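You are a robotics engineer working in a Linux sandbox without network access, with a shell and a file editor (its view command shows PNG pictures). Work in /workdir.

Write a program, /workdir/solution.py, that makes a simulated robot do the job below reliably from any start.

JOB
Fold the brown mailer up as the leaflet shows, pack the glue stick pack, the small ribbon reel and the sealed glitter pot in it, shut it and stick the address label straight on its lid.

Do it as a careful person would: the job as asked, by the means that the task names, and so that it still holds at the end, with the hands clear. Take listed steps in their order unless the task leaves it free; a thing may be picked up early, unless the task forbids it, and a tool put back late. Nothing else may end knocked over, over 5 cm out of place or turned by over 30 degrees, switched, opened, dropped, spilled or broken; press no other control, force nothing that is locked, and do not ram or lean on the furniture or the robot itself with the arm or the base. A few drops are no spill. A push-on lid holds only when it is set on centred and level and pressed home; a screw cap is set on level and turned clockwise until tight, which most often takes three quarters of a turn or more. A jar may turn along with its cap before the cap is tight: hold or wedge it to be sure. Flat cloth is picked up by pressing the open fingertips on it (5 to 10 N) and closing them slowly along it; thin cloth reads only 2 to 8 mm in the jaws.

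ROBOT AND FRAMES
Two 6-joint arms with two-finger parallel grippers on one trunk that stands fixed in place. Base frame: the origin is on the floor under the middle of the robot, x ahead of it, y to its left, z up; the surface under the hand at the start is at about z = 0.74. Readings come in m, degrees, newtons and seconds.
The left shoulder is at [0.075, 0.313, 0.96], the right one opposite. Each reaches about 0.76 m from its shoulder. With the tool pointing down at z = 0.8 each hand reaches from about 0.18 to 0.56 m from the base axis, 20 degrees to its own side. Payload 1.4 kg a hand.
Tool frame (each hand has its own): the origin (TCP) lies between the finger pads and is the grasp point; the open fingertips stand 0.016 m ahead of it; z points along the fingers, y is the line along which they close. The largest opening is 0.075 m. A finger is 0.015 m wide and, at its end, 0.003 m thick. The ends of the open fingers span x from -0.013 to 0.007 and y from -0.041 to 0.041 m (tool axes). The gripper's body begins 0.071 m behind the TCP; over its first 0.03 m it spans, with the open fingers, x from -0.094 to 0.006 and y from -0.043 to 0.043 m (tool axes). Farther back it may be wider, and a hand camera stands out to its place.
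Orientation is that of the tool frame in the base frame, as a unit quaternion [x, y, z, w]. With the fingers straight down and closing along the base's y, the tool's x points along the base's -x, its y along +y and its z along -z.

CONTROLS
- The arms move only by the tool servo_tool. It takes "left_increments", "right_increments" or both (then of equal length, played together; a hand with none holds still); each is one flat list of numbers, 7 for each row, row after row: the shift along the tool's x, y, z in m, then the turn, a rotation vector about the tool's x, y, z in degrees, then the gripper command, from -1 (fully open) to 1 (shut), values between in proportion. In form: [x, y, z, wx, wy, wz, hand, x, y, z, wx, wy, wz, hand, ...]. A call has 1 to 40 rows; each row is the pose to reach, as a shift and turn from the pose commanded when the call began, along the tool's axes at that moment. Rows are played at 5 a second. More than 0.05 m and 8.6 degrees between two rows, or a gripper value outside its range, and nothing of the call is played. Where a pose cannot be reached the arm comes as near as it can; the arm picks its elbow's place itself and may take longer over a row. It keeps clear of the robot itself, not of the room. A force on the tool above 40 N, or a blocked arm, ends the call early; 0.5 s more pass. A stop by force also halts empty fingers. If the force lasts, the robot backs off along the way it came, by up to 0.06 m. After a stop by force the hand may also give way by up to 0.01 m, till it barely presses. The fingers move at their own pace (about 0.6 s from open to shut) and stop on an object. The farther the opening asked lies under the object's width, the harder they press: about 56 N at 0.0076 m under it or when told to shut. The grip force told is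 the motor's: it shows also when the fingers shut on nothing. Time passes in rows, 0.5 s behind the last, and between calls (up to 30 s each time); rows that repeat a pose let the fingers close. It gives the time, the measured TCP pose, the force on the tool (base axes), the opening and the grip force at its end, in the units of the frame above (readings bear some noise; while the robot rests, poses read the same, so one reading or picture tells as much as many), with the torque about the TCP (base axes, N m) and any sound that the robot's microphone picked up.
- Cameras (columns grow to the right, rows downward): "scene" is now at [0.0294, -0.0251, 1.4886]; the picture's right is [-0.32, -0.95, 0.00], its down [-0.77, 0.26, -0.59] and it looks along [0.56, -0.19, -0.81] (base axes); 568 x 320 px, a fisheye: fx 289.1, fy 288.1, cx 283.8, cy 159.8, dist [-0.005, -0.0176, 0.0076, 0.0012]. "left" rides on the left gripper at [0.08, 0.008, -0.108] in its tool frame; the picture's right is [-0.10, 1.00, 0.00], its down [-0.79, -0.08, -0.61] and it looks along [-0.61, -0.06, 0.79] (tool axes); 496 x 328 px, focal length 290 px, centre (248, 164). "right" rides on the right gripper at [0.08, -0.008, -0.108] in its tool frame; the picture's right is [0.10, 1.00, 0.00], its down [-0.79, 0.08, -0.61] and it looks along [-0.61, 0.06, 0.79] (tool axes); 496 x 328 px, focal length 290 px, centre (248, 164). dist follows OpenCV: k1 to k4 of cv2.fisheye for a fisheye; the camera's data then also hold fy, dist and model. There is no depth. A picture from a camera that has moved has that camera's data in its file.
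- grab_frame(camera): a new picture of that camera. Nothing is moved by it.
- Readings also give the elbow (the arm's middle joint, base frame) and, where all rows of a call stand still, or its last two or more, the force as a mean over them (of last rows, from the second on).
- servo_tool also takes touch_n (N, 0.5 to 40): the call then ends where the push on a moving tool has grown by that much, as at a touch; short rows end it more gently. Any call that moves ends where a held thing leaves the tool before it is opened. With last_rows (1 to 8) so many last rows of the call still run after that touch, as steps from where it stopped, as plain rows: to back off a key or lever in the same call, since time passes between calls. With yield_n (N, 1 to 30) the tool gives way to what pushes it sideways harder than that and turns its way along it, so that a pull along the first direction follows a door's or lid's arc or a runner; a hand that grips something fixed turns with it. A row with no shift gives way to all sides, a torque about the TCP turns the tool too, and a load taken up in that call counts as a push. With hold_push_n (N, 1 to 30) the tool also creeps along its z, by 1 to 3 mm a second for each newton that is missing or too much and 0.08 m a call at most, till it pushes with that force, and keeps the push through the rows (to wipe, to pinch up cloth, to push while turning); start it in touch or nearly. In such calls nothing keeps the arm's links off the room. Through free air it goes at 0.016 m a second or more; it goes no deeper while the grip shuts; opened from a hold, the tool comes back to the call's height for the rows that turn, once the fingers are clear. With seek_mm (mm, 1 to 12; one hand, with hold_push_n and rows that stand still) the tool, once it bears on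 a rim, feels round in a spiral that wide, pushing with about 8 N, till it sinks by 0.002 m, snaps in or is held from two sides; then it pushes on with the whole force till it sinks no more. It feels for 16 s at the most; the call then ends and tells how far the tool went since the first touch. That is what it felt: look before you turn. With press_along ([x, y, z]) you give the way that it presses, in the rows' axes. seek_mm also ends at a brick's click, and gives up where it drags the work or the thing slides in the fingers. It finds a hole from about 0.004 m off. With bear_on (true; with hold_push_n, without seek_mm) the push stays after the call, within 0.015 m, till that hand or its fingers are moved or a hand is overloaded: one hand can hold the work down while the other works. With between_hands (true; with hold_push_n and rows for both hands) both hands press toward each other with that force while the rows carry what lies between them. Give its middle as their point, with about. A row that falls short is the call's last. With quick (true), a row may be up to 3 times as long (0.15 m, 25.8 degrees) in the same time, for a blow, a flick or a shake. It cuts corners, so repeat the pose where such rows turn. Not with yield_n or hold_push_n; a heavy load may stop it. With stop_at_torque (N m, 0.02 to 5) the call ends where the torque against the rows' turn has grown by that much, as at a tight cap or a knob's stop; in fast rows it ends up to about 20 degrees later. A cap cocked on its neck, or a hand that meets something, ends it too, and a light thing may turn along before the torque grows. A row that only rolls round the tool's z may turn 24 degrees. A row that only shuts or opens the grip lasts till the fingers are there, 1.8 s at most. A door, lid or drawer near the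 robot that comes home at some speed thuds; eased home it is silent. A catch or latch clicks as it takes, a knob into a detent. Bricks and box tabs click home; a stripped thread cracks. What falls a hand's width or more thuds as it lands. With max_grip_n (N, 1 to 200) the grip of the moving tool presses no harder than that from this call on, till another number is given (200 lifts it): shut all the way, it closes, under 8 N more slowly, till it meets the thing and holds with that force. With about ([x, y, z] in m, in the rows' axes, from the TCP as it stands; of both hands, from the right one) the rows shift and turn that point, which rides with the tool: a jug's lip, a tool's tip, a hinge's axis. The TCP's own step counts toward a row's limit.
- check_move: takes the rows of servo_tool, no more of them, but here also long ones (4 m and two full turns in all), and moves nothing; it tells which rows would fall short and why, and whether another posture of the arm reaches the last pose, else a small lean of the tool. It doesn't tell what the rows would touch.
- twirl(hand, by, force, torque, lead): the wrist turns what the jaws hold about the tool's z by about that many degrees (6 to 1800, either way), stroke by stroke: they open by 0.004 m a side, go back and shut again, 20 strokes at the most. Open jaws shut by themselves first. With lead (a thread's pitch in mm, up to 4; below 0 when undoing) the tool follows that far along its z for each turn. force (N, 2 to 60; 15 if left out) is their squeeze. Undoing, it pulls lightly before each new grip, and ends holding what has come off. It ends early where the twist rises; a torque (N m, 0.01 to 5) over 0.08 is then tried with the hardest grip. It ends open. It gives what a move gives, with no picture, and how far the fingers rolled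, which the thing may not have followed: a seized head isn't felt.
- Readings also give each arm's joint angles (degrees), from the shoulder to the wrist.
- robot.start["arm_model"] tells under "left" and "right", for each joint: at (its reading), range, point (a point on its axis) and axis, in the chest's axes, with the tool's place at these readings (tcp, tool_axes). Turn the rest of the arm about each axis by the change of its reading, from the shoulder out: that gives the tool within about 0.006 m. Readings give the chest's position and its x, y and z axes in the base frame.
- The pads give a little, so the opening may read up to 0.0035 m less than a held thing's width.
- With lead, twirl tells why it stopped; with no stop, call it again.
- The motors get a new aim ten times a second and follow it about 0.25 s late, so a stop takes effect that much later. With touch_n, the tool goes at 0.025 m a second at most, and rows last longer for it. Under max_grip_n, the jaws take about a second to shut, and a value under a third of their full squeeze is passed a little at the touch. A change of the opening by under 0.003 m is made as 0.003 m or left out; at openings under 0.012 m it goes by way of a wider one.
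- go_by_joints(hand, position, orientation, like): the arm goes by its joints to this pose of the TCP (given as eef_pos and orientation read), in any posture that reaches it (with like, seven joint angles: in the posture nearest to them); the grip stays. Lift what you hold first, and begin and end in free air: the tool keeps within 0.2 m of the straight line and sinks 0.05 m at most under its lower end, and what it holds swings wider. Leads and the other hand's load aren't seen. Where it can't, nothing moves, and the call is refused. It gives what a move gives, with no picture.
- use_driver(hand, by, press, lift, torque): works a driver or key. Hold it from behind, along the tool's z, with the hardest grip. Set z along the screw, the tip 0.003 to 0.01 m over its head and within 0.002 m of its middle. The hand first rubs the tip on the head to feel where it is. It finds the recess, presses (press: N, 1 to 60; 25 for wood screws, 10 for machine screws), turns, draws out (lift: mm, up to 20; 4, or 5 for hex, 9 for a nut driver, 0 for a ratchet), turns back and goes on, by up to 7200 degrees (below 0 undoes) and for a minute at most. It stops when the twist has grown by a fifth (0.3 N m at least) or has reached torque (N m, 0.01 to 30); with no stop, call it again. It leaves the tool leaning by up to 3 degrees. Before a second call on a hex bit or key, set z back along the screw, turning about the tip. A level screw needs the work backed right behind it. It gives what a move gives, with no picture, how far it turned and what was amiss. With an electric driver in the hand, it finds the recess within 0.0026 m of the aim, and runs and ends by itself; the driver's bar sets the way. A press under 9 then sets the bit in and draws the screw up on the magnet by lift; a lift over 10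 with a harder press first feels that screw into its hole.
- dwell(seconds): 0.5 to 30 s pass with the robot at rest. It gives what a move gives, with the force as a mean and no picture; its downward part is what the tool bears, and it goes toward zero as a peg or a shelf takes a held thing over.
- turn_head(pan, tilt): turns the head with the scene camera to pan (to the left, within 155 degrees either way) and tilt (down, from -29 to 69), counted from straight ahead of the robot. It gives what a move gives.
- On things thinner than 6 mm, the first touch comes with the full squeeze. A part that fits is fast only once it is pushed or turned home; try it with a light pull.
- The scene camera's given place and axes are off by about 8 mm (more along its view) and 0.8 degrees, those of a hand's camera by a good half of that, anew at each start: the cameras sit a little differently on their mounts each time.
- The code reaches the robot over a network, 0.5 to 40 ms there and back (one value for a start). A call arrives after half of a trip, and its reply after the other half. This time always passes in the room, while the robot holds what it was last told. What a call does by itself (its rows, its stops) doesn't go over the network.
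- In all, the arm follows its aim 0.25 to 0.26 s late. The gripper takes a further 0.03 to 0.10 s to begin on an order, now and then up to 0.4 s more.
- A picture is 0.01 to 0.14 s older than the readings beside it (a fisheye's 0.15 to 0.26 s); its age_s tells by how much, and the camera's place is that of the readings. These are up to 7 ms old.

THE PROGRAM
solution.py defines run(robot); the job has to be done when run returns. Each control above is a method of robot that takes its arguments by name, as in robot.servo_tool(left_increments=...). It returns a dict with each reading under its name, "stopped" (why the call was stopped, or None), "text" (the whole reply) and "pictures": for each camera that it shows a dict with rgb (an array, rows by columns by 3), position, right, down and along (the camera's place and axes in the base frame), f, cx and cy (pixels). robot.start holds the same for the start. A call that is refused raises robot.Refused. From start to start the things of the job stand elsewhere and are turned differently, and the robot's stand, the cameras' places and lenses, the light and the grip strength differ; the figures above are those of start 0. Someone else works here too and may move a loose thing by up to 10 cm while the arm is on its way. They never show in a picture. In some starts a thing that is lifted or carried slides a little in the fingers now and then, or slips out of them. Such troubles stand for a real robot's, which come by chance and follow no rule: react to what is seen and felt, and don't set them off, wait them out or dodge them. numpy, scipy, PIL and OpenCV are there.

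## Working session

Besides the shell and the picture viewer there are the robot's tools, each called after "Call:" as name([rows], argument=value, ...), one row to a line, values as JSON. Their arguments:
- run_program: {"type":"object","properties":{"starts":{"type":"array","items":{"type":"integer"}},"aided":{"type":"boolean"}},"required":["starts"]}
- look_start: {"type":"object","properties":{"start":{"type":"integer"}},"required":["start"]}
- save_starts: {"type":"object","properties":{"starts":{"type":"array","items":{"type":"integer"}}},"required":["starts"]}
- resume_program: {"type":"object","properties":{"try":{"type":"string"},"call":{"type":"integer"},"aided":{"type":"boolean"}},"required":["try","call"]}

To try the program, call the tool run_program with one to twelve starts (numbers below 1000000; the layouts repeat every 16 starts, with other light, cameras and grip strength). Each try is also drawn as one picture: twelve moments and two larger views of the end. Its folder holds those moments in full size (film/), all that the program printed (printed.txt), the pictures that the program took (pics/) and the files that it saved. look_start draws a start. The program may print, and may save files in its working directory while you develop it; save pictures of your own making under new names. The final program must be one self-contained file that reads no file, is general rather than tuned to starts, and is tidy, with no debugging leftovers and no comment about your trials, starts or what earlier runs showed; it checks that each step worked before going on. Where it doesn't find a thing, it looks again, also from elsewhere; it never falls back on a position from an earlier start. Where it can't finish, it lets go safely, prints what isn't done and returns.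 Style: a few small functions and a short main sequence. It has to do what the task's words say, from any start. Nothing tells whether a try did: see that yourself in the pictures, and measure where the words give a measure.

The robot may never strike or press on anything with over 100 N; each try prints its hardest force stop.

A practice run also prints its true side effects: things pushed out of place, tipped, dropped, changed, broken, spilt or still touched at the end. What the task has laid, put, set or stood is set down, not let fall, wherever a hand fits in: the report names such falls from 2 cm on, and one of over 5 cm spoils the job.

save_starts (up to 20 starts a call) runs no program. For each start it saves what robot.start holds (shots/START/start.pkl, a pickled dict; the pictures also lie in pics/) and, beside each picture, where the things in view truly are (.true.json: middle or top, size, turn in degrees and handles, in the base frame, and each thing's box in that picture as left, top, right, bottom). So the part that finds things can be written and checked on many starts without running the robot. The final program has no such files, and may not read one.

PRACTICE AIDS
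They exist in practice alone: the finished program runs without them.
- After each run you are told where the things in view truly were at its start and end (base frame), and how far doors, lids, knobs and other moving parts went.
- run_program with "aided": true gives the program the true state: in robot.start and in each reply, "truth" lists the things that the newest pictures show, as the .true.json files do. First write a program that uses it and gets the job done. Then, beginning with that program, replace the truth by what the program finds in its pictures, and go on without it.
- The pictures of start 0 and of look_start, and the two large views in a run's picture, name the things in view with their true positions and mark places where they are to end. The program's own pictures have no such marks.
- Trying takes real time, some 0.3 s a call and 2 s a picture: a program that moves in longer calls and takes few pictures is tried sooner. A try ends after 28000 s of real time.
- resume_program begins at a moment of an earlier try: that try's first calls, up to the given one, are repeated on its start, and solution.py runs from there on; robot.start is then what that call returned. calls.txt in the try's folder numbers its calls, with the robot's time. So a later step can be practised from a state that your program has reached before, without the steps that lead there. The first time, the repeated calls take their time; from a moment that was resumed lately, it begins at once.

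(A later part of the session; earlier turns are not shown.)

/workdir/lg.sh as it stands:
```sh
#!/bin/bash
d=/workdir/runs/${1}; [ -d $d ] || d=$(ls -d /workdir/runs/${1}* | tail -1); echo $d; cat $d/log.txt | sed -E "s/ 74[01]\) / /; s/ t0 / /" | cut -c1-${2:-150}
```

```bash
cd /workdir; for s in 33 42; do ./lg.sh 101_start$s 130 | awk '/^-- 11 /,/^-- 12/' | grep -E "bend_wing|dtip.*n[0-9]{2} |SURVEY|press" | awk 'NR<=11 || (NR>=22 && NR<=32)'; done
```

```text
394 press: r(1 6 -1) e(3 -8 -7) F(-1 -2 17) w0 | (428 -132 -88 
395 bend_wing: l(-174 92 174) e(-2 1 1) F(-0 2 2) w50 | (428 -132 -88 
398 bend_wing: l(-109 95 108) e(-0 -4 -1) F(-3 -4 1) w50 | (429 -132 -88 
400 bend_wing: l(-107 64 100) e(2 -0 -7) F(1 6 -1) w49 | (429 -132 -88 Lwing=11 lid=4
401 bend_wing: l(-105 56 101) e(1 -0 -9) F(-1 4 -2) w49 | (429 -132 -88 back=92 Lwing=19 lid=6
402 bend_wing: l(-103 50 100) e(-1 1 -11) F(-1 3 -1) w49 | (429 -132 -88 Lwing=31
403 bend_wing: l(-92 44 104) e(1 -2 -11) F(-2 2 -2) w50 | (429 -132 -88 Lwing=54 lid=3
404 bend_wing: l(-82 53 119) e(4 5 1) F(-4 2 0) w49 | (429 -132 -88 lid=6
405 bend_wing: l(-81 55 116) e(1 13 7) F(-3 3 -0) w49 | (429 -132 -88 Lwing=51
406 bend_wing: l(-77 62 114) e(-4 26 11) F(-4 6 1) w49 | (429 -132 -88 Lwing=33
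407 bend_wing: l(-64 63 112) e(-2 20 6) F(-4 -0 0) w39 | (429 -132 -88 Lwing=26
431 bend_wing: l(-173 91 176) e(-0 3 2) F(-1 -5 -1) w50 | (429 -132 -88 
434 bend_wing: l(-107 93 109) e(2 -3 -1) F(-1 -2 0) w50 | (429 -132 -88 
436 bend_wing: l(-108 70 104) e(-0 -2 -5) F(1 3 -0) w50 | (429 -132 -88 back=91
437 bend_wing: l(-105 59 107) e(-0 -3 -4) F(0 2 0) w50 | (429 -132 -88 Lwing=28
438 bend_wing: l(-98 47 106) e(2 -4 -2) F(-1 1 0) w50 | (429 -132 -88 Lwing=46 lid=4
439 bend_wing: l(-91 40 104) e(4 -8 -2) F(-2 0 1) w50 | (429 -132 -88 Lwing=61
440 bend_wing: l(-82 44 109) e(7 -5 3) F(-1 5 -1) w50 | (429 -132 -88 Lwing=74
441 bend_wing: l(-79 47 109) e(6 1 6) F(-1 4 0) w50 | (429 -132 -88 Lwing=80
442 bend_wing: l(-73 47 107) e(4 3 6) F(-5 -4 1) w50 | (429 -132 -88 Lwing=98 lid=1
443 bend_wing: l(-61 43 106) e(1 2 2) F(-2 -1 -1) w40 | (429 -132 -88 Lwing=122 lid=-2
444 bend_wing: l(-53 41 104) e(-4 -0 -0) F(-1 2 1) w28 | (429 -132 -88 Lwing=141 lid=-0
409 press: r(1 8 1) e(3 -6 -5) F(2 -4 21) w0 | (408 -59 -91 
410 bend_wing: l(-175 98 173) e(0 3 5) F(1 -1 1) w50 | (408 -59 -91 
413 bend_wing: l(-113 98 103) e(-1 -1 -2) F(-0 0 0) w50 | (408 -59 -91 
416 bend_wing: l(-111 65 99) e(-0 0 -3) F(0 4 -1) w50 | (409 -59 -91 back=91 Lwing=10 lid=4
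417 bend_wing: l(-108 54 98) e(-0 -2 -5) F(-2 1 0) w50 | (409 -59 -91 Lwing=24 lid=6
418 bend_wing: l(-104 47 97) e(-0 -4 -7) F(-2 3 -1) w50 | (409 -59 -91 Lwing=39
419 bend_wing: l(-94 45 100) e(2 -6 -6) F(-2 -1 -1) w50 | (409 -59 -91 Lwing=55 lid=3
420 bend_wing: l(-86 53 108) e(4 0 1) F(-1 5 -1) w50 | (409 -59 -91 Lwing=57 lid=4
421 bend_wing: l(-83 54 108) e(1 6 3) F(-5 1 1) w50 | (409 -59 -91 lid=6
422 bend_wing: l(-79 59 107) e(-4 16 5) F(-6 0 1) w50 | (409 -59 -91 lid=8
423 bend_wing: l(-73 63 107) e(-10 20 5) F(-7 -2 2) w40 | (409 -60 -91 Lwing=30 lid=6
447 bend_wing: l(-175 92 171) e(-0 3 0) F(0 1 -0) w50 | (409 -60 -91 
450 bend_wing: l(-110 88 107) e(1 -4 -1) F(-1 3 -1) w50 | (409 -60 -91 
452 bend_wing: l(-112 68 102) e(-1 -0 -2) F(-1 -2 1) w50 | (409 -60 -91 
453 bend_wing: l(-108 59 101) e(-0 -1 -2) F(0 1 -1) w50 | (409 -60 -91 
454 bend_wing: l(-100 47 99) e(3 -2 -0) F(-0 5 -0) w50 | (409 -60 -91 Lwing=44 lid=7
455 bend_wing: l(-94 38 96) e(6 -6 0) F(-1 -1 1) w50 | (409 -60 -91 Lwing=61
456 bend_wing: l(-86 43 100) e(7 -4 3) F(-3 -0 1) w50 | (409 -60 -91 Lwing=68
457 bend_wing: l(-82 46 102) e(5 1 5) F(-3 0 1) w50 | (409 -60 -91 Lwing=74
458 bend_wing: l(-76 46 98) e(3 6 2) F(-3 1 -0) w50 | (409 -60 -91 Lwing=91 lid=6
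459 bend_wing: l(-63 40 97) e(0 4 -2) F(-1 -0 0) w40 | (409 -60 -91 back=90 Lwing=119 lid=3
460 bend_wing: l(-57 37 95) e(-6 -0 -4) F(-2 -2 1) w28 | (409 -60 -91 Lwing=132
```

```bash
cd /workdir && wc -l src/*.py && cat src/10_geometry.py src/20_arm.py src/30_mailer.py
```

```text
   88 src/10_geometry.py
   85 src/20_arm.py
   97 src/30_mailer.py
  243 src/40_vision.py
  110 src/45_things.py
  327 src/50_rig.py
  140 src/60_shift.py
  225 src/70_fold.py
  109 src/75_sides.py
  120 src/80_lid.py
   88 src/85_pack.py
  113 src/88_label.py
  169 src/89_job.py
   14 src/90_main.py
 1928 total
"""Fold the mailer, pack the three items, shut it and stick the address label on its lid.

Lengths are in metres and angles in degrees. The mailer's own axes are u (to its right), v (from the
front wall to the lid) and w (up). Its pose, its crease angles and the errors of both arms and of all
cameras are estimated together by fitting a model of the blank to the edges seen in the pictures.
"""
import re
from collections import namedtuple

import cv2
import numpy as np
from scipy.ndimage import map_coordinates
from scipy.optimize import least_squares
from scipy.spatial.transform import Rotation

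TABLE = 0.74
SIDE = {'left': 1, 'right': -1}
OTHER = {'left': 'right', 'right': 'left'}
X, Y, Z = np.eye(3)
DOWN = np.diag([-1., 1, -1])
DIRECTIONS = [v / np.linalg.norm(v) for v in np.argwhere(np.ones((3, 3, 3))) - 1 if v.any()]


class Trouble(Exception):
    """A step did not go as planned."""


# ---------------------------------------------------------------- geometry

def sind(a):
    return np.sin(np.radians(a))


def cosd(a):
    return np.cos(np.radians(a))


def wrap(a):
    return (a + 180) % 360 - 180


def unit(v):
    return v / (np.linalg.norm(v, axis=-1, keepdims=True) + 1e-12)


def spin(vector):
    return cv2.Rodrigues(np.radians(np.asarray(vector, float)))[0]


def spin_between(A, B):
    return Rotation.from_matrix(A.T @ B).as_rotvec(degrees=True)


def frame(z, x):
    z = unit(z)
    x = unit(x - z * (z @ x))
    return np.column_stack([x, np.cross(z, x), z])


def shifts(axes):
    """Twists (velocity of the origin, rate of turn) of unit shifts along these axes."""
    return np.hstack([axes, 0 * axes])


def turns(axes, points):
    """Twists of turns by one degree about these axes through these points."""
    return np.radians(np.hstack([np.cross(points, axes), axes]))


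def camera_of(picture):
    return np.array(picture['position']), np.column_stack([picture['right'], picture['down'], picture['along']])


def project(picture, camera, points):
    """Pixels of points in the base frame."""
    d = (points - camera[0]) @ camera[1]
    centre = [picture['cx'], picture['cy']]
    if picture.get('model') != 'fisheye':
        return d[..., :2] / np.maximum(d[..., 2:], 1e-3) * picture['f'] + centre
    r = np.hypot(d[..., :1], d[..., 1:2]) + 1e-9
    a = np.arctan2(r, d[..., 2:])
    a = a * (1 + sum(k * a ** (2 * i + 2) for i, k in enumerate(picture['dist'])))
    return d[..., :2] * a / r * [picture['f'], picture['fy']] + centre


def sample(image, pixels):
    return map_coordinates(image, [pixels[..., 1], pixels[..., 0]], order=1, cval=np.nan)


# ---------------------------------------------------------------- the arms

LIMITS = np.array([[-148, 173], [-88, 118], [2, 175], [-88, 88], [2, 178], [-118, 118]], float)
STIFFNESS = np.array([80, 80, 80, 11, 11, 11.])  # N m per radian
STAND = np.array([0.15, 0.85])                   # how far forward and up the robot's stand reaches
MOST_GIVE = 0.109                                # an arm that stays farther from its command counts as blocked
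TIP = 0.016                                      # the fingertips stand this far ahead of the TCP


def shoulder(hand):
    return np.array([0.06, 0.3 * SIDE[hand], 0.96])


def joints(hand, tip, R):
    """Joint angles for a pose of the fingertips, and how many degrees they stay within their limits."""
    s = SIDE[hand]
    wrist = tip - R @ [0.044, 0, 0.1663 + TIP] - shoulder(hand)
    swing = np.degrees(np.arctan2(wrist[1], wrist[0]))
    pitch, yaw, roll = Rotation.from_matrix(spin(-swing * Z) @ R @ DOWN).as_euler('YXZ', degrees=True)
    r, h = np.hypot(*wrist[:2]) - 0.02 + 0.074 * sind(pitch), wrist[2] + 0.074 * cosd(pitch)
    a, b, d = 0.264, 0.2522, np.hypot(r, h)
    bend, rise = np.degrees(np.arccos(np.clip([(d * d - a * a - b * b) / (2 * a * b), (d * d + a * a - b * b) / (2 * a * d)], -1, 1)))
    upper, elbow = np.degrees(np.arctan2(r, h)) - rise, bend + 13.76
    q = np.array([-s * swing, upper, elbow, 180 + pitch - upper - elbow, 90 + s * yaw, s * roll])
    return q, min(*(q - LIMITS[:, 0]), *(LIMITS[:, 1] - q), 1000 * (a + b - d) - 2)


def forward(hand, q):
    """The pose of the fingertips for joint angles, and each joint's axis and a point on it."""
    s = SIDE[hand]
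    links = [(shoulder(hand), -s * Z, 0), ([0.02, 0, 0], Y, 0), ([0, 0, 0.264], Y, 90),
             ([0.245, 0, 0.06], Y, 90), ([0, 0, -0.074], s * X, 90), ([0, 0, 0], s * Z, 0)]
    p, R, axes, points = np.zeros(3), np.eye(3), [], []
    for (offset, axis, zero), angle in zip(links, q):
        p = p + R @ offset
        axes.append(R @ axis)
        points.append(p)
        R = R @ spin(axis * (angle - zero))
    return p + R @ [-0.044, 0, -0.1663 - TIP], R @ DOWN, np.array(axes), np.array(points)


def as_it_is(hand, errors, tip, R):
    """The true pose for a pose that is read, and the twists of the errors: shift, tilt, joint offsets."""
    tilt, base = spin([*errors[3:5], 0]), shoulder(hand)
    tip, R, axes, points = forward(hand, joints(hand, tip, R)[0] + errors[5:11])
    moved = (np.vstack([tip, base, base, points]) - base) @ tilt.T + base + errors[:3]
    return moved[0], tilt @ R, np.vstack([shifts(np.eye(3)), turns(np.vstack([X, Y, axes @ tilt.T]), moved[1:])])


def command_for(hand, errors, tip, R, force):
    """The joint angles to command for the soft arm to be at a true pose and exert a force there, and their margin."""
    tilt, base = spin([*errors[3:5], 0]), shoulder(hand)
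    tip = tilt.T @ (tip - errors[:3] - base) + base
    q, margin = joints(hand, tip, tilt.T @ R)
    axes, points = forward(hand, q)[2:]
    levers = np.cross(axes, tip - points)
    give = levers @ force / STIFFNESS
    q = q - errors[5:11] + np.degrees(give) * MOST_GIVE / max(MOST_GIVE, np.linalg.norm(give @ levers))
    return q, min(margin + 5, *(q - LIMITS[:, 0]), *(LIMITS[:, 1] - q), q[2] - 16)


def hand_balls(tip, R, opening):
    """Balls (x, y, z, radius) that fill the fingers and the gripper with its camera."""
    finger = [(-2, 2, -4, 6), (-6, 3, -14, 9), (-5, 6, -28, 11), (-20, 5, -28, 11), (-9, 10, -48, 16), (-34, 10, -48, 16),
              (-12, 14, -70, 19), (-38, 14, -70, 19), (-62, 14, -70, 19)]
    body = [(x, y, -102, 22) for x in (-12, -44, -76) for y in (-25, 25)] + [(-87, y, -102, 16) for y in (-37, 37)]
    body += [(-44, 0, -140, 36), (40, 0, -150, 20), (88, 0, -141, 26)]
    balls = np.array([(x, s * (y + 500 * opening), z, r) for s in (-1, 1) for x, y, z, r in finger] + body) / 1000
    return np.c_[tip + balls[:, :3] @ R.T, balls[:, 3]]


def arm_balls(hand, tip, R, opening):
    axes, points = forward(hand, joints(hand, tip, R)[0])[2:]
    motor = [(*(points[4] + SIDE[hand] * out * axes[4]), 0.036) for out in (0.045, 0.072)]
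    links = np.vstack([np.linspace(a, b, 6) for a, b in zip(points[1:4], points[2:5])])
    return np.vstack([hand_balls(tip, R, opening), motor, np.c_[links, np.full(len(links), 0.05)]])


def gap_to_body(hand, tip, R, opening):
    """How far the arm stays from the stand, and the hand from its shoulder."""
    arm, gripper = arm_balls(hand, tip, R, opening), hand_balls(tip, R, opening)
    return min((np.hypot(*np.maximum(arm[:, [0, 2]] - STAND, 0).T) - arm[:, 3]).min(),
               (np.linalg.norm(gripper[:, :2] - shoulder(hand)[:2], axis=1) - gripper[:, 3]).min() - 0.065)


# ---------------------------------------------------------------- the mailer

Panel = namedtuple('Panel', 'parent crease way outline')
HALF_CARD = 0.0015


def mailer_panels():
    """Each panel's parent, a point of its crease, the way it points and its outline, all as it lies flat."""
    middle = {
        'base': (None, 0, 0, [(88.5, -51.5), (88.5, 51.5)]),
        'front': ('base', -51.5, -1, [(0, -94), (8.5, -98.5), (11, -104.5), (85, -104.5), (85, -51.5)]),
        'back': ('base', 51.5, 1, [(85, 51.5), (85, 104.5)]),
        'lid': ('back', 104.5, 1, [(77, 104.5), (77, 204)]),
        'flap': ('lid', 204, 1, [(73, 204), (73, 233), (70, 241), (64, 248), (54, 252)])}
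    ear = [(85, 53), (131, 53), (131, 86.5), (106, 101), (85, 101.5)]
    sides = {
        'front ear': ('front', 85, [(u, -v) for u, v in ear[::-1]]),
        'back ear': ('back', 85, ear),
        'outer': ('base', 88.5, [(88.5, -52), (141.5, -52), (141.5, 52), (88.5, 52)]),
        'top': ('outer', 141.5, [(141.5, -48.3), (148, -48.3), (148, 48.3), (141.5, 48.3)]),
        'inner': ('top', 148, [(148, -48.3), (197, -45.7), (197, 45.7), (148, 48.3)]),
        'wing': ('lid', 77, [(77, 106.5), (88, 109), (100, 118), (112, 133), (121.5, 150), (121.5, 181), (77, 201)])}
    panels = {name: (parent, (0, v), (0, way), half + [(-a, b) for a, b in half[::-1] if a])
              for name, (parent, v, way, half) in middle.items()}
    for hand, s in SIDE.items():
        for name, (parent, u, outline) in sides.items():
            panels[f'{hand} {name}'] = (f'{hand} {parent}' if parent in sides else parent, (-s * u, 0), (-s, 0),
                                        [(-s * a, b) for a, b in outline[::-s]])
    return {name: Panel(parent, np.r_[crease, 1.5] / 1000, np.r_[way, 0.], np.array([(u, v, 1.5) for u, v in outline]) / 1000)
            for name, (parent, crease, way, outline) in panels.items()}


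PANELS = mailer_panels()
NAMES = list(PANELS)
CREASES = NAMES[1:]


def carries(crease, name):
    return name is not None and (name == crease or carries(crease, PANELS[name].parent))


def panel_map():
    """Which panel covers each square millimetre of the flat blank; -1 for none."""
    cells = np.full((600, 600), -1, np.int16)
    for k, panel in enumerate(PANELS.values()):
        cv2.fillPoly(cells, [np.int32(np.round(panel.outline[:, :2] * 1000 + 300))], k)
    return cells


def panel_at(flat):
    cell = np.int32(np.clip(np.round(flat[..., :2] * 1000 + 300), 0, 599))
    return PANEL_MAP[cell[..., 1], cell[..., 0]]


def rim_points(spacing=0.007):
    """Points along all panel outlines: the panel, the place, the outward direction and whether the card is cut there."""
    found = []
    for k, panel in enumerate(PANELS.values()):
        for a, b in zip(panel.outline, np.roll(panel.outline, -1, 0)):
            count = int(np.linalg.norm(b - a) / spacing) + 1
            for t in (np.arange(count) + 0.5) / count:
                point, out = a + t * (b - a), np.cross(unit(b - a), Z)
                beyond = panel_at(point + 0.002 * out)
                found.append((k, point, out, beyond < 0 or NAMES[beyond] != panel.parent and PANELS[NAMES[beyond]].parent != NAMES[k]))
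    return [np.array(column) for column in zip(*found)]


PANEL_MAP = panel_map()
RIM_PANEL, RIM_POINT, RIM_OUT, RIM_CUT = rim_points()
RIM_CARRIED = np.array([[carries(crease, name) for crease in CREASES] for name in NAMES])[RIM_PANEL]


def fold(pose, angles):
    """Each panel's turn and shift from flat to base coordinates, and the twists of x, y, yaw and all creases."""
    placed = {'base': (spin(pose[2] * Z), np.array([*pose[:2], TABLE]))}
    axes, points = [Z], [placed['base'][1]]
    for name, angle in zip(CREASES, angles):
        panel = PANELS[name]
        R, t = placed[panel.parent]
        axis = np.array([panel.way[1], -panel.way[0], 0])
        bent = R @ spin(axis * angle)
        axes.append(R @ axis)
        points.append(t + R @ panel.crease)
        placed[name] = bent, points[-1] - bent @ panel.crease
    R, t = map(np.array, zip(*placed.values()))
    return R, t, np.vstack([shifts(np.array([X, Y])), turns(np.array(axes), np.array(points))])


def first_hit(R, t, eye, points):
    """The panel that the ray from the eye through each point meets first; -1 for none."""
    start = np.einsum('kji,kj->ki', R, eye - t)[:, None]
    rays = (points - eye) @ R
    reach = (HALF_CARD * (1 + np.sign(start[..., 2] - HALF_CARD)) - start[..., 2]) / (rays[..., 2] + 1e-12)
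    met = (panel_at(start + reach[..., None] * rays) == np.arange(len(R))[:, None]) & (reach > 0)
    return np.where(met.any(0), np.where(met, reach, np.inf).argmin(0), -1)
```

```bash
cd /workdir && cat src/50_rig.py src/60_shift.py
```

```text
# ---------------------------------------------------------------- moving and looking

OPEN = 0.075
FRICTION = np.array([.2, .25, .25, .2, .3, .2])  # degrees by which each joint trails its command
FLEX = 0.00025                                   # metres per newton by which the links bend, unseen by the readings
Way = namedtuple('Way', 'tip R opening force step', defaults=(0., np.zeros(3), 0.04))
Load = namedtuple('Load', 'taken angle')         # the way in which a held thing was taken, and the tool's lean or swing in it


def raised(way, height):
    return Way(way.tip + height * Z, way.R, way.opening)


def backed(way, distance):
    return Way(way.tip - distance * way.R[:, 2], way.R, way.opening)


def touching(point, R, toward=-Z, force=0 * Z, step=0.015):
    """The way that puts the shut fingers' foremost corner, toward a direction, on this point."""
    x, y, _ = np.tanh(R.T @ toward / 0.1)
    return Way(point - R @ [0.0075 * x - 0.0025, 0.003 * y, 0], R, 0., force, step)


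def leg(hand, start, end, count):
    """Poses from one set of joint angles to another, with the fingertips on a straight line if that is in reach."""
    poses = [forward(hand, q)[:2] for q in np.linspace(start, end, count + 1)]
    straight = [(tip, R) for tip, (_, R) in zip(np.linspace(poses[0][0], poses[-1][0], count + 1), poses)]
    return straight if all(joints(hand, *pose)[1] > 1 for pose in straight[1:-1]) else poses


def too_far(poses, step):
    return any(np.linalg.norm(b[0] - a[0]) > step or np.linalg.norm(spin_between(a[1], b[1])) > 8 for a, b in zip(poses, poses[1:]))


class Rig:
    """The robot, moved in true coordinates, and what its pictures have told."""

    def __init__(self, robot):
        self.robot, self.reply, self.known, self.clicks, self.head = robot, robot.start, Estimate(), 0, (0, 0)
        self.lag = {hand: np.zeros(6) for hand in SIDE}
        self.aim = {hand: joints(hand, *self.read(hand))[0] for hand in SIDE}
        self.last = {hand: Way(*self.read(hand), OPEN) for hand in SIDE}
        self.opening, self.load, self.room = {hand: OPEN for hand in SIDE}, {}, None

    def read(self, hand):
        R = Rotation.from_quat(self.reply[f'{hand}_orientation']).as_matrix()
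        return np.array(self.reply[f'{hand}_eef_pos']) + TIP * R[:, 2], R

    def pose(self, hand):
        return as_it_is(hand, self.known.state[ARM[hand]], *self.read(hand))[:2]

    def width(self, hand):
        return self.reply[f'{hand}_grip_width']

    def command(self, hand, way):
        """The joint angles for a way, and the degrees left to the joints or the millimetres left to the body."""
        q, margin = command_for(hand, self.known.state[ARM[hand]], way.tip + FLEX * way.force, way.R, way.force)
        return q, min(margin, 1000 * gap_to_body(hand, *forward(hand, q)[:2], way.opening) - 6)

    def adapted(self, hand, way):
        """The way with the tool turned a little, if it has to be, till it is in reach."""
        for _ in range(9):
            if self.command(hand, way)[1] > 1:
                return way
            way = max((way._replace(R=spin(2 * axis) @ way.R) for axis in DIRECTIONS), key=lambda way: self.command(hand, way)[1])
        raise Trouble('a pose is out of reach')

    def reaches(self, hand, ways, margin=3):
        return all(self.command(hand, way)[1] > margin for way in ways)

    def ease(self, hand, ways):
        least = min(self.command(hand, way)[1] for way in ways)
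        return min(20, least) + 4 * min(0, least - 3)

    def settle(self, *hands):
        """Take the commanded pose from the readings, of hands that rest in free air."""
        for hand in hands:
            self.aim[hand] = joints(hand, *self.read(hand))[0] + self.lag[hand]

    def plan(self, paths):
        """The rows that take the hands through these ways, and the row at which each way ends."""
        rows, ends = {hand: [(*forward(hand, self.aim[hand])[:2], None)] for hand in paths}, []
        for ways in zip(*paths.values()):
            legs = {}
            for hand, way in zip(paths, ways):
                q = self.command(hand, way)[0]
                self.lag[hand] = np.clip(q - self.aim[hand] + 2 * self.lag[hand], -FRICTION, FRICTION)
                legs[hand], self.aim[hand] = (self.aim[hand], q + self.lag[hand]), q + self.lag[hand]
            count = 1
            while any(too_far(leg(hand, *legs[hand], count), way.step) for hand, way in zip(paths, ways)):
                count += 1
            for hand, way in zip(paths, ways):
                rows[hand] += [(*pose, way.opening) for pose in leg(hand, *legs[hand], count)[1:]]
            ends.append(count + sum(ends[-1:]))
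        return rows, ends

    def move(self, paths, tries=4):
        """Take one hand or both through equally many ways, and go on after a harmless stop."""
        if not tries:
            raise Trouble('a move was stopped again and again')
        paths = {hand: [self.adapted(hand, way) for way in ways] for hand, ways in paths.items()}
        rows, ends = self.plan(paths)
        self.last.update({hand: ways[-1] for hand, ways in paths.items()})
        for first in range(0, ends[-1], 40):
            row = self.play({hand: rows[hand][first:first + 41] for hand in paths})
            if row:
                return self.move({hand: ways[np.searchsorted(ends[:-1], first + row):] for hand, ways in paths.items()}, tries - 1)

    def play(self, rows, **options):
        """Tells the row of a harmless stop: card that gave way between the jaws, or a jolt on the hand that holds still."""
        increments, before = {}, dict(self.opening)
        for hand, ((tip0, R0, _), *rest) in rows.items():
            increments[f'{hand}_increments'] = [
                float(value) for tip, R, opening in rest for value in
                (*(R0.T @ (tip - TIP * R[:, 2] - tip0) + TIP * Z), *spin_between(R0, R), 1 - 2 * opening / OPEN)]
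        try:
            self.reply = self.robot.servo_tool(**increments, **options)
        except self.robot.Refused as refusal:
            self.settle(*rows)
            raise Trouble(f'a move was refused: {refusal}')
        self.clicks += 'click' in self.reply['text']
        self.opening.update({hand: poses[-1][2] for hand, poses in rows.items()})
        why = self.reply['stopped'] or 'out of reach' * ('out of reach' in self.reply['text'])
        if not why:
            return None
        self.lag = {hand: np.zeros(6) for hand in SIDE}
        self.settle(*SIDE)
        stop = re.search(r'row (\d+) \((left|right) hand', why)
        if not stop or stop[2] in rows and not ('left the tool' in why and before[stop[2]] + self.width(stop[2]) > 0.001):
            raise Trouble(f'a move ended early: {why}')
        for hand in SIDE.keys() - rows.keys():
            if self.last[hand].force[2] < -5:
                self.move({hand: [self.last[hand]._replace(force=0.75 * self.last[hand].force)]})
        return int(stop[1])

    def arrive(self, paths):
        """A move that ends in free air, and lasts till the arms have stopped swaying."""
        self.move(paths)
        for _ in range(8):
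            before = [self.read(hand)[0] for hand in paths]
            self.wait(0.5)
            if np.abs(np.subtract(before, [self.read(hand)[0] for hand in paths])).max() < 0.0006:
                break
        self.settle(*paths)

    def grip(self, hand, opening, **options):
        """Open or shut the jaws where they are. Tells how far they stay apart."""
        for _ in range(3):
            if not self.play({hand: [(*forward(hand, self.aim[hand])[:2], opening)] * 2}, **options):
                break
        return self.width(hand)

    def wait(self, seconds):
        self.reply = self.robot.dwell(seconds=seconds)

    def turn_head(self, pan, tilt):
        if np.abs(np.subtract(self.head, (pan, tilt))).max() > 1:
            self.reply, self.head = self.robot.turn_head(pan=float(pan), tilt=float(tilt)), (pan, tilt)
            self.wait(0.5)

    def view(self, camera):
        self.reply = {**self.reply, **self.robot.grab_frame(camera=camera)}
        return make_view(camera, self.reply['pictures'][camera], {hand: self.read(hand) for hand in SIDE},
                         {hand: self.width(hand) for hand in SIDE})

    def look(self, camera):
        return self.known.take_in(self.view(camera))

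    def glance(self, hand):
        """Check a hand's place against the mailer from close by."""
        self.known.doubt(POSE, (0.002, 0.002, 1))
        self.look(hand)

    def spot(self, camera, thing, near, reach):
        return sight(self.known.state, self.view(camera), thing, np.asarray(near), reach)

    def spot_label(self, camera, near, yaw, tilt=0):
        return sight_label(self.known.state, self.view(camera), near, yaw, tilt)

    def mailer(self, hand='right'):
        return Place(self.known.pose, -SIDE[hand])


class Place:
    """The mailer's axes on the table; with u mirrored, the left hand can do as the right one does."""

    def __init__(self, pose, mirror=1):
        self.origin, self.axes = np.array([*pose[:2], TABLE]), spin(pose[2] * Z) * [mirror, 1, 1]
        self.u, self.v = self.axes.T[:2]

    def at(self, u, v, w=0.):
        return self.origin + self.axes @ [u, v, w]

    def tool(self, lean_u, lean_v, camera):
        """A tool that leans toward +u and +v, with its camera toward a bearing counted from u."""
        return frame(-self.axes @ np.r_[np.tan(np.radians([lean_u, lean_v])), 1], self.axes @ [cosd(camera), sind(camera), 0])


def between(x, xs, rows):
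    """Rows of numbers, given at the places xs, interpolated at x."""
    return np.array([np.interp(x, xs, column) for column in np.transpose(rows)])


def leaning(heading, lean, tilt=0):
    """A tool that leans toward its camera, which points to this heading, and is tilted about that direction."""
    return spin(heading * Z) @ spin(tilt * X) @ Place([0, 0, 0]).tool(lean, 0, 0)


def from_shoulder(hand, point, lean, sideways=0, roll=0):
    """A tool at this point that leans toward its shoulder and sideways; at no roll its camera is on the shoulder's side."""
    back = shoulder(hand) - point
    return Place([0, 0, np.degrees(np.arctan2(back[1], back[0]))]).tool(lean, sideways * SIDE[hand], roll * SIDE[hand])


def come_down(rig, ways, height=0.09):
    """Bring hands to just above these ways."""
    rig.arrive({hand: [raised(way, height), raised(way, 0.012)] for hand, way in ways.items()})


def press(rig, hand, way, newtons):
    pressing = way._replace(force=-newtons * Z, step=0.012)
    rig.move({hand: [way._replace(step=0.004), pressing]})
    return pressing


def step_through(rig, hand, ways):
    """Go through these ways one by one, so that the fingers keep up."""
    for way in ways:
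        rig.move({hand: [way]})


def let_go(rig, ways, height=0.09):
    rig.arrive({hand: [way._replace(force=0 * Z, step=0.02), raised(way, height)] for hand, way in ways.items()})


def park(rig, *hands, wide=False):
    """Lift these hands and take them to their own sides, where their cameras see the mailer, or far out of the way."""
    paths = {}
    for hand in hands:
        if wide:
            spot = np.array([0.22, 0.52 * SIDE[hand], 0.95])
            R = from_shoulder(hand, spot, 0, 0, 45)
        else:
            spot = np.array([0.27, np.clip(rig.known.pose[1], -0.1, 0.03) + 0.23 * SIDE[hand], 0.99])
            R = leaning(125 * SIDE[hand], 35)
        tip, now = rig.pose(hand)
        lifted, parked = Way(tip + max(0, 0.87 - tip[2]) * Z, now, rig.opening[hand]), Way(spot, R, rig.opening[hand])
        paths[hand] = [lifted if rig.reaches(hand, [lifted]) else parked, parked, parked._replace(opening=0.)]
    rig.arrive(paths)


def retreat(rig, *hands):
    """Let go of any card, and draw the hands back along their fingers; one that holds the mailer down goes last."""
    for hand in sorted(hands, key=lambda hand: -rig.last[hand].force[2]):
        if rig.width(hand) > 0.001 and hand not in rig.load:
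            rig.grip(hand, min(OPEN, max(rig.width(hand), 0.01) + 0.02), max_grip_n=200)
        here = Way(*rig.pose(hand), rig.opening[hand], step=0.02)
        if here.tip[2] < 0.97:
            away = [way for way in (backed(here, 0.08), raised(here, 0.06), backed(here, 0.03)) if rig.reaches(hand, [way], 1)]
            rig.arrive({hand: [here] + away[:1]})


def find_mailer(rig, yaws):
    """Search the table for the mailer, turned to one of these yaws."""
    for pan, tilt in (0, 62), (-12, 58), (12, 58):
        rig.turn_head(pan, tilt)
        view = rig.view('scene')
        for _ in range(2):
            rig.known.reset(POSE, search_pose(rig.known.state, view, yaws)[POSE], (0.008, 0.008, 3))
        if rig.known.take_in(view):
            return view
    raise Trouble('the mailer is not to be seen')


def locate(rig):
    """Fit the mailer anew in the scene camera's picture; search for it if it has been moved."""
    rig.turn_head(0, 62)
    rig.known.doubt(POSE, (0.006, 0.006, 3))
    if not rig.look('scene'):
        park(rig, *SIDE, wide=True)
        find_mailer(rig, rig.known.pose[2] + np.arange(-60, 61, 5))
    return rig.mailer()


def survey(rig, creases):
    """Measure these creases and the mailer's pose with all three cameras; search for it if it has been moved."""
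    park(rig, *SIDE)
    rig.turn_head(0, 62)
    views, known = [rig.view(camera) for camera in ('scene', *SIDE)], rig.known
    state, covariance = known.state.copy(), known.covariance.copy()
    for span in 0, 20, 90:
        if span:
            known.reset(POSE, search_pose(state, views[0], state[POSE][2] + np.arange(-span, span + 1, 5))[POSE], (0.005, 0.005, 2))
        known.doubt(POSE, (0.006, 0.006, 3))
        known.measure(views, creases)
        if sum(known.take_in(view) for view in views) > 1:
            return
        known.state, known.covariance = state.copy(), covariance.copy()
    park(rig, *SIDE, wide=True)
    find_mailer(rig, range(0, 360, 5))


def viewing_way(rig, hand, target, lean, sideways, roll):
    """A way from which the hand's camera sees the target, drawn toward the shoulder till it is in reach."""
    for nearer in np.arange(0, 0.3, 0.02):
        point = target + nearer * unit((shoulder(hand) - target) * [1, 1, 0])
        R = from_shoulder(hand, point, lean, sideways, roll)
        ray = R @ unit(np.array([-0.35, 0, 1]))
        way = Way(point + 0.1 * Z - 0.06 * ray * [1, 1, 0] / max(0.5, -ray[2]), R, OPEN)
        if rig.reaches(hand, [way], 8):
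            return way
    raise Trouble('the mailer is out of reach')


def calibrate(rig, hand):
    """Learn the arm's errors from pictures of the flat blank in several postures."""
    views = []
    for posture in (10, 0, 0), (30, 0, 95), (20, 30, 60), (20, -25, -60), (35, 0, -95):
        rig.arrive({hand: [viewing_way(rig, hand, rig.mailer().at(0, 0.04), *posture)]})
        views.append(rig.view(hand))
        if not rig.known.take_in(views[-1]):
            park(rig, hand)
            locate(rig)
    rig.known.take_in_fingertips(views)
    park(rig, hand)


# ---------------------------------------------------------------- sliding the blank about

class Room:
    """Where the table is free, from a picture of it with the flat blank."""
    CELL, CORNER = 0.004, np.array([0.1, -0.6])

    def __init__(self, state, view):
        cells = np.stack(np.meshgrid(np.arange(190), np.arange(300), indexing='ij'), -1) * self.CELL + self.CORNER
        table, camera, mailer = np.dstack([cells, np.full(cells.shape[:2], TABLE)]), true_camera(state, view)[0], Place(state[POSE])
        pixels = project(view.picture, camera, table)
        light = np.log(np.nan_to_num(sample(view.light, pixels)) + 10)
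        tint = np.nan_to_num(sample(view.brown / (view.light + 10), pixels))
        hidden = cv2.dilate(np.uint8(panel_at((table - mailer.origin) @ mailer.axes) >= 0), np.ones((7, 7))) > 0
        hidden |= behind_arms(state, view, camera[0], table.reshape(-1, 3)).reshape(hidden.shape)
        middle = ~hidden & (np.linalg.norm(cells - [0.45, -0.05], axis=2) < 0.25)
        plain = (np.abs(tint - np.median(tint[middle])) < 0.1) & (np.abs(light - np.median(light[middle])) < 0.5)
        plain &= np.hypot(*np.gradient(cv2.GaussianBlur(light, (0, 0), 0.7))) < 0.05
        on_table = (plain & ~hidden)[:, 75:225].sum(1) > 0.4 * (~hidden)[:, 75:225].sum(1)
        first = min(60, np.convolve(on_table, np.ones(6), 'valid').argmax())
        taken = ~plain & ~hidden
        taken[:first + 4] = False
        taken = cv2.morphologyEx(np.uint8(taken), cv2.MORPH_OPEN, np.ones((2, 2)))
        self.edge = self.CORNER[0] + first * self.CELL
        self.distance = (cv2.distanceTransform(1 - taken, cv2.DIST_L2, 5) - cv2.distanceTransform(taken, cv2.DIST_L2, 5)) * self.CELL

    def clearance(self, points):
        cell = np.int32(np.clip((points[..., :2] - self.CORNER) / self.CELL + 0.5, 0, np.array(self.distance.shape) - 1))
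        return self.distance[cell[..., 0], cell[..., 1]]

    def gap(self, balls):
        """How far these balls stay from what stands about: the label's feeder on the right, low things on the left."""
        above = balls[:, 2] - TABLE - np.where(balls[:, 1] < 0, 0.078, 0.04)
        return (np.hypot(np.maximum(0, self.clearance(balls)), np.maximum(0, above)) - balls[:, 3]).min()

    def place_for(self, outline, wish, nearest):
        """The pose like the one wished, and no nearer than an x, at which these points (u, v) are clear of other things."""
        places = np.array([(x, y) for x in np.arange(max(nearest, self.edge + 0.07), 0.45, 0.005) for y in np.arange(-0.16, 0.08, 0.005)])
        lack = np.maximum(0, 0.02 - self.clearance(places[:, None] + outline @ spin(wish[2] * Z)[:2, :2].T))
        return np.r_[places[np.argmin(np.linalg.norm(places - wish[:2], axis=1) + 20 * lack.mean(1) + 5 * lack.max(1))], wish[2]]


OUTER = np.flatnonzero(np.all([panel_at(RIM_POINT + 0.02 * RIM_OUT @ spin(a * Z)) < 0 for a in (-50, 0, 50)], axis=0))
CENTRE = np.r_[np.argwhere(PANEL_MAP >= 0).mean(0)[::-1] / 1000 - 0.3, 0]
DRAG_RADIUS = 0.115  # the mean distance of the blank's friction from its centre


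def followed(poses, changes):
    """Poses, or points, after changes that are given in the poses' own axes."""
    shift = (changes[..., 0] + 1j * changes[..., 1]) * np.exp(1j * np.radians(poses[..., 2]))
    return poses + np.stack(np.broadcast_arrays(shift.real, shift.imag, changes[..., 2]), -1)


def strokes():
    """Pushes on the rim of the flat blank: the changes of its pose and the fingertip's path, in its axes at the outset."""
    changes, paths = [], []
    for k in OUTER[::3]:
        for push in -RIM_OUT[k] @ np.array([spin(a * Z) for a in (-10, 0, 10)]):
            lever = np.cross(RIM_POINT[k] - CENTRE, push)[2] + 1e-6
            pole = CENTRE + np.cross(Z, push) * DRAG_RADIUS ** 2 / lever
            reach = np.linalg.norm(RIM_POINT[k] - pole) * np.sign(lever)
            for length in (length for length in (0.025, 0.05, 0.08, 0.12, 0.17, 0.23) if length < 0.09 + abs(lever)):
                changes.append(followed(pole + np.outer(np.linspace(0, np.degrees(length / reach), 7), Z), -pole))
                point = RIM_POINT[k] * [1, 1, 0]
                paths.append(np.vstack([point + 0.014 * RIM_OUT[k], followed(changes[-1], point + 0.004 * RIM_OUT[k])]))
    return np.array(changes), np.array(paths)


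def misses(poses, goal):
    """How far poses are from the goal, with a degree of yaw counted as 1.5 mm."""
    return np.hypot(np.linalg.norm((followed(poses, CENTRE) - followed(goal, CENTRE))[..., :2], axis=-1), 0.0015 * wrap(poses[..., 2] - goal[2]))


def lean_for(hand, tips):
    """How far a tool has to lean to reach these points of the table."""
    return np.interp(np.linalg.norm(tips[..., :2] - shoulder(hand)[:2], axis=-1), (0.43, 0.6, 0.62), (0, 40, 90))


def stroke_costs(room, pose, changes, paths):
    """What speaks against each stroke: other things in the way, the table's edge, and a leaning finger that would dig in."""
    rims, tips = followed(followed(pose, changes[:, ::2, None]), RIM_POINT[OUTER[::3]] * [1, 1, 0]), followed(pose, paths)[..., :2]
    clear = np.minimum(room.clearance(rims), rims[..., 0] - STAND[0]).min(2)
    pushes, awkward = unit(np.gradient(tips, axis=1)), []
    for hand in SIDE:
        lean = lean_for(hand, tips).max(1)
        awkward.append((lean > 40) | (sind(lean) * (pushes * unit(tips - shoulder(hand)[:2])).sum(2).max(1) > 0.3))
    barred = np.all(awkward, axis=0) | (room.clearance(tips).min(1) < 0.035) | (tips[..., 0].min(1) < max(room.edge + 0.02, 0.25))
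    return barred + 10 * np.maximum(0, np.minimum(0.01, clear[:, 0]) - clear.min(1))


def stroke_ways(rig, pose, path):
    """A hand and its ways along this path round the blank; None if neither can follow it."""
    tips = followed(pose, path) * [1, 1, 0] + TABLE * Z
    for hand in sorted(SIDE, key=lambda hand: lean_for(hand, tips).max()):
        for roll in 90, -90:
            ways = [touching(tip, from_shoulder(hand, tip, min(40, lean_for(hand, tips).max()), 0, roll), force=1.8 * push - 1.5 * Z, step=0.006)
                    for tip, push in zip(tips, unit(np.gradient(tips, axis=0)))]
            if (all(way.R[:, 2] @ (way.force * [1, 1, 0]) < 0.6 and rig.room.gap(hand_balls(*way[:3])[2:]) > 0.008 for way in ways)
                    and rig.reaches(hand, [raised(ways[0], 0.03), ways[0], ways[4], ways[-1], raised(ways[-1], 0.03)])):
                return hand, ways


def best_stroke(rig, goal, changes, paths):
    """Search for a few strokes that bring the blank near the goal. Tells the first one's hand and ways, and the pose after it."""
    pose, spent, first, queue, visited, plans = rig.known.pose, 0., None, [], [], []
    while len(plans) < 60 and not (plans and misses(pose, goal) < 0.012):
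        visited.append(pose)
        ends, costs = followed(pose, changes[:, -1]), spent + 0.005 + stroke_costs(rig.room, pose, changes, paths)
        queue += [(rank, k, costs[k], ends[k], pose, first) for k, rank in enumerate(costs + misses(ends, goal)) if rank < 1]
        queue.sort(key=lambda entry: -entry[0])
        stroke = None
        while queue and not stroke:
            rank, k, spent, pose, start, first = queue.pop()
            stroke = misses(np.array(visited), pose).min() > 0.014 and stroke_ways(rig, start, paths[k])
        if not stroke:
            break
        first = first or (*stroke, pose)
        plans.append((rank + misses(pose, goal), first))
    if not plans:
        raise Trouble('the blank is out of reach')
    return min(plans, key=lambda plan: plan[0])[1]


def turn_flat_blank(rig, goal):
    """Push the blank by its rim till it lies near the goal."""
    pushes = strokes()
    for count in range(12):
        if misses(rig.known.pose, goal) < 0.018 + 0.002 * count:
            return
        hand, ways, end = best_stroke(rig, goal, *pushes)
        come_down(rig, {hand: ways[0]})
        rig.move({hand: [raised(ways[0], -0.003)._replace(step=0.004)]})
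        floor = (rig.pose(hand)[0] - ways[0].tip) * Z
        rig.known.reset(POSE, end, (0.01, 0.01, 5))
        rig.move({hand: [way._replace(tip=way.tip + floor) for way in ways]})
        let_go(rig, {hand: ways[-1]}, 0.06)
        park(rig, hand)
        locate(rig)
    raise Trouble('the blank could not be turned')
```

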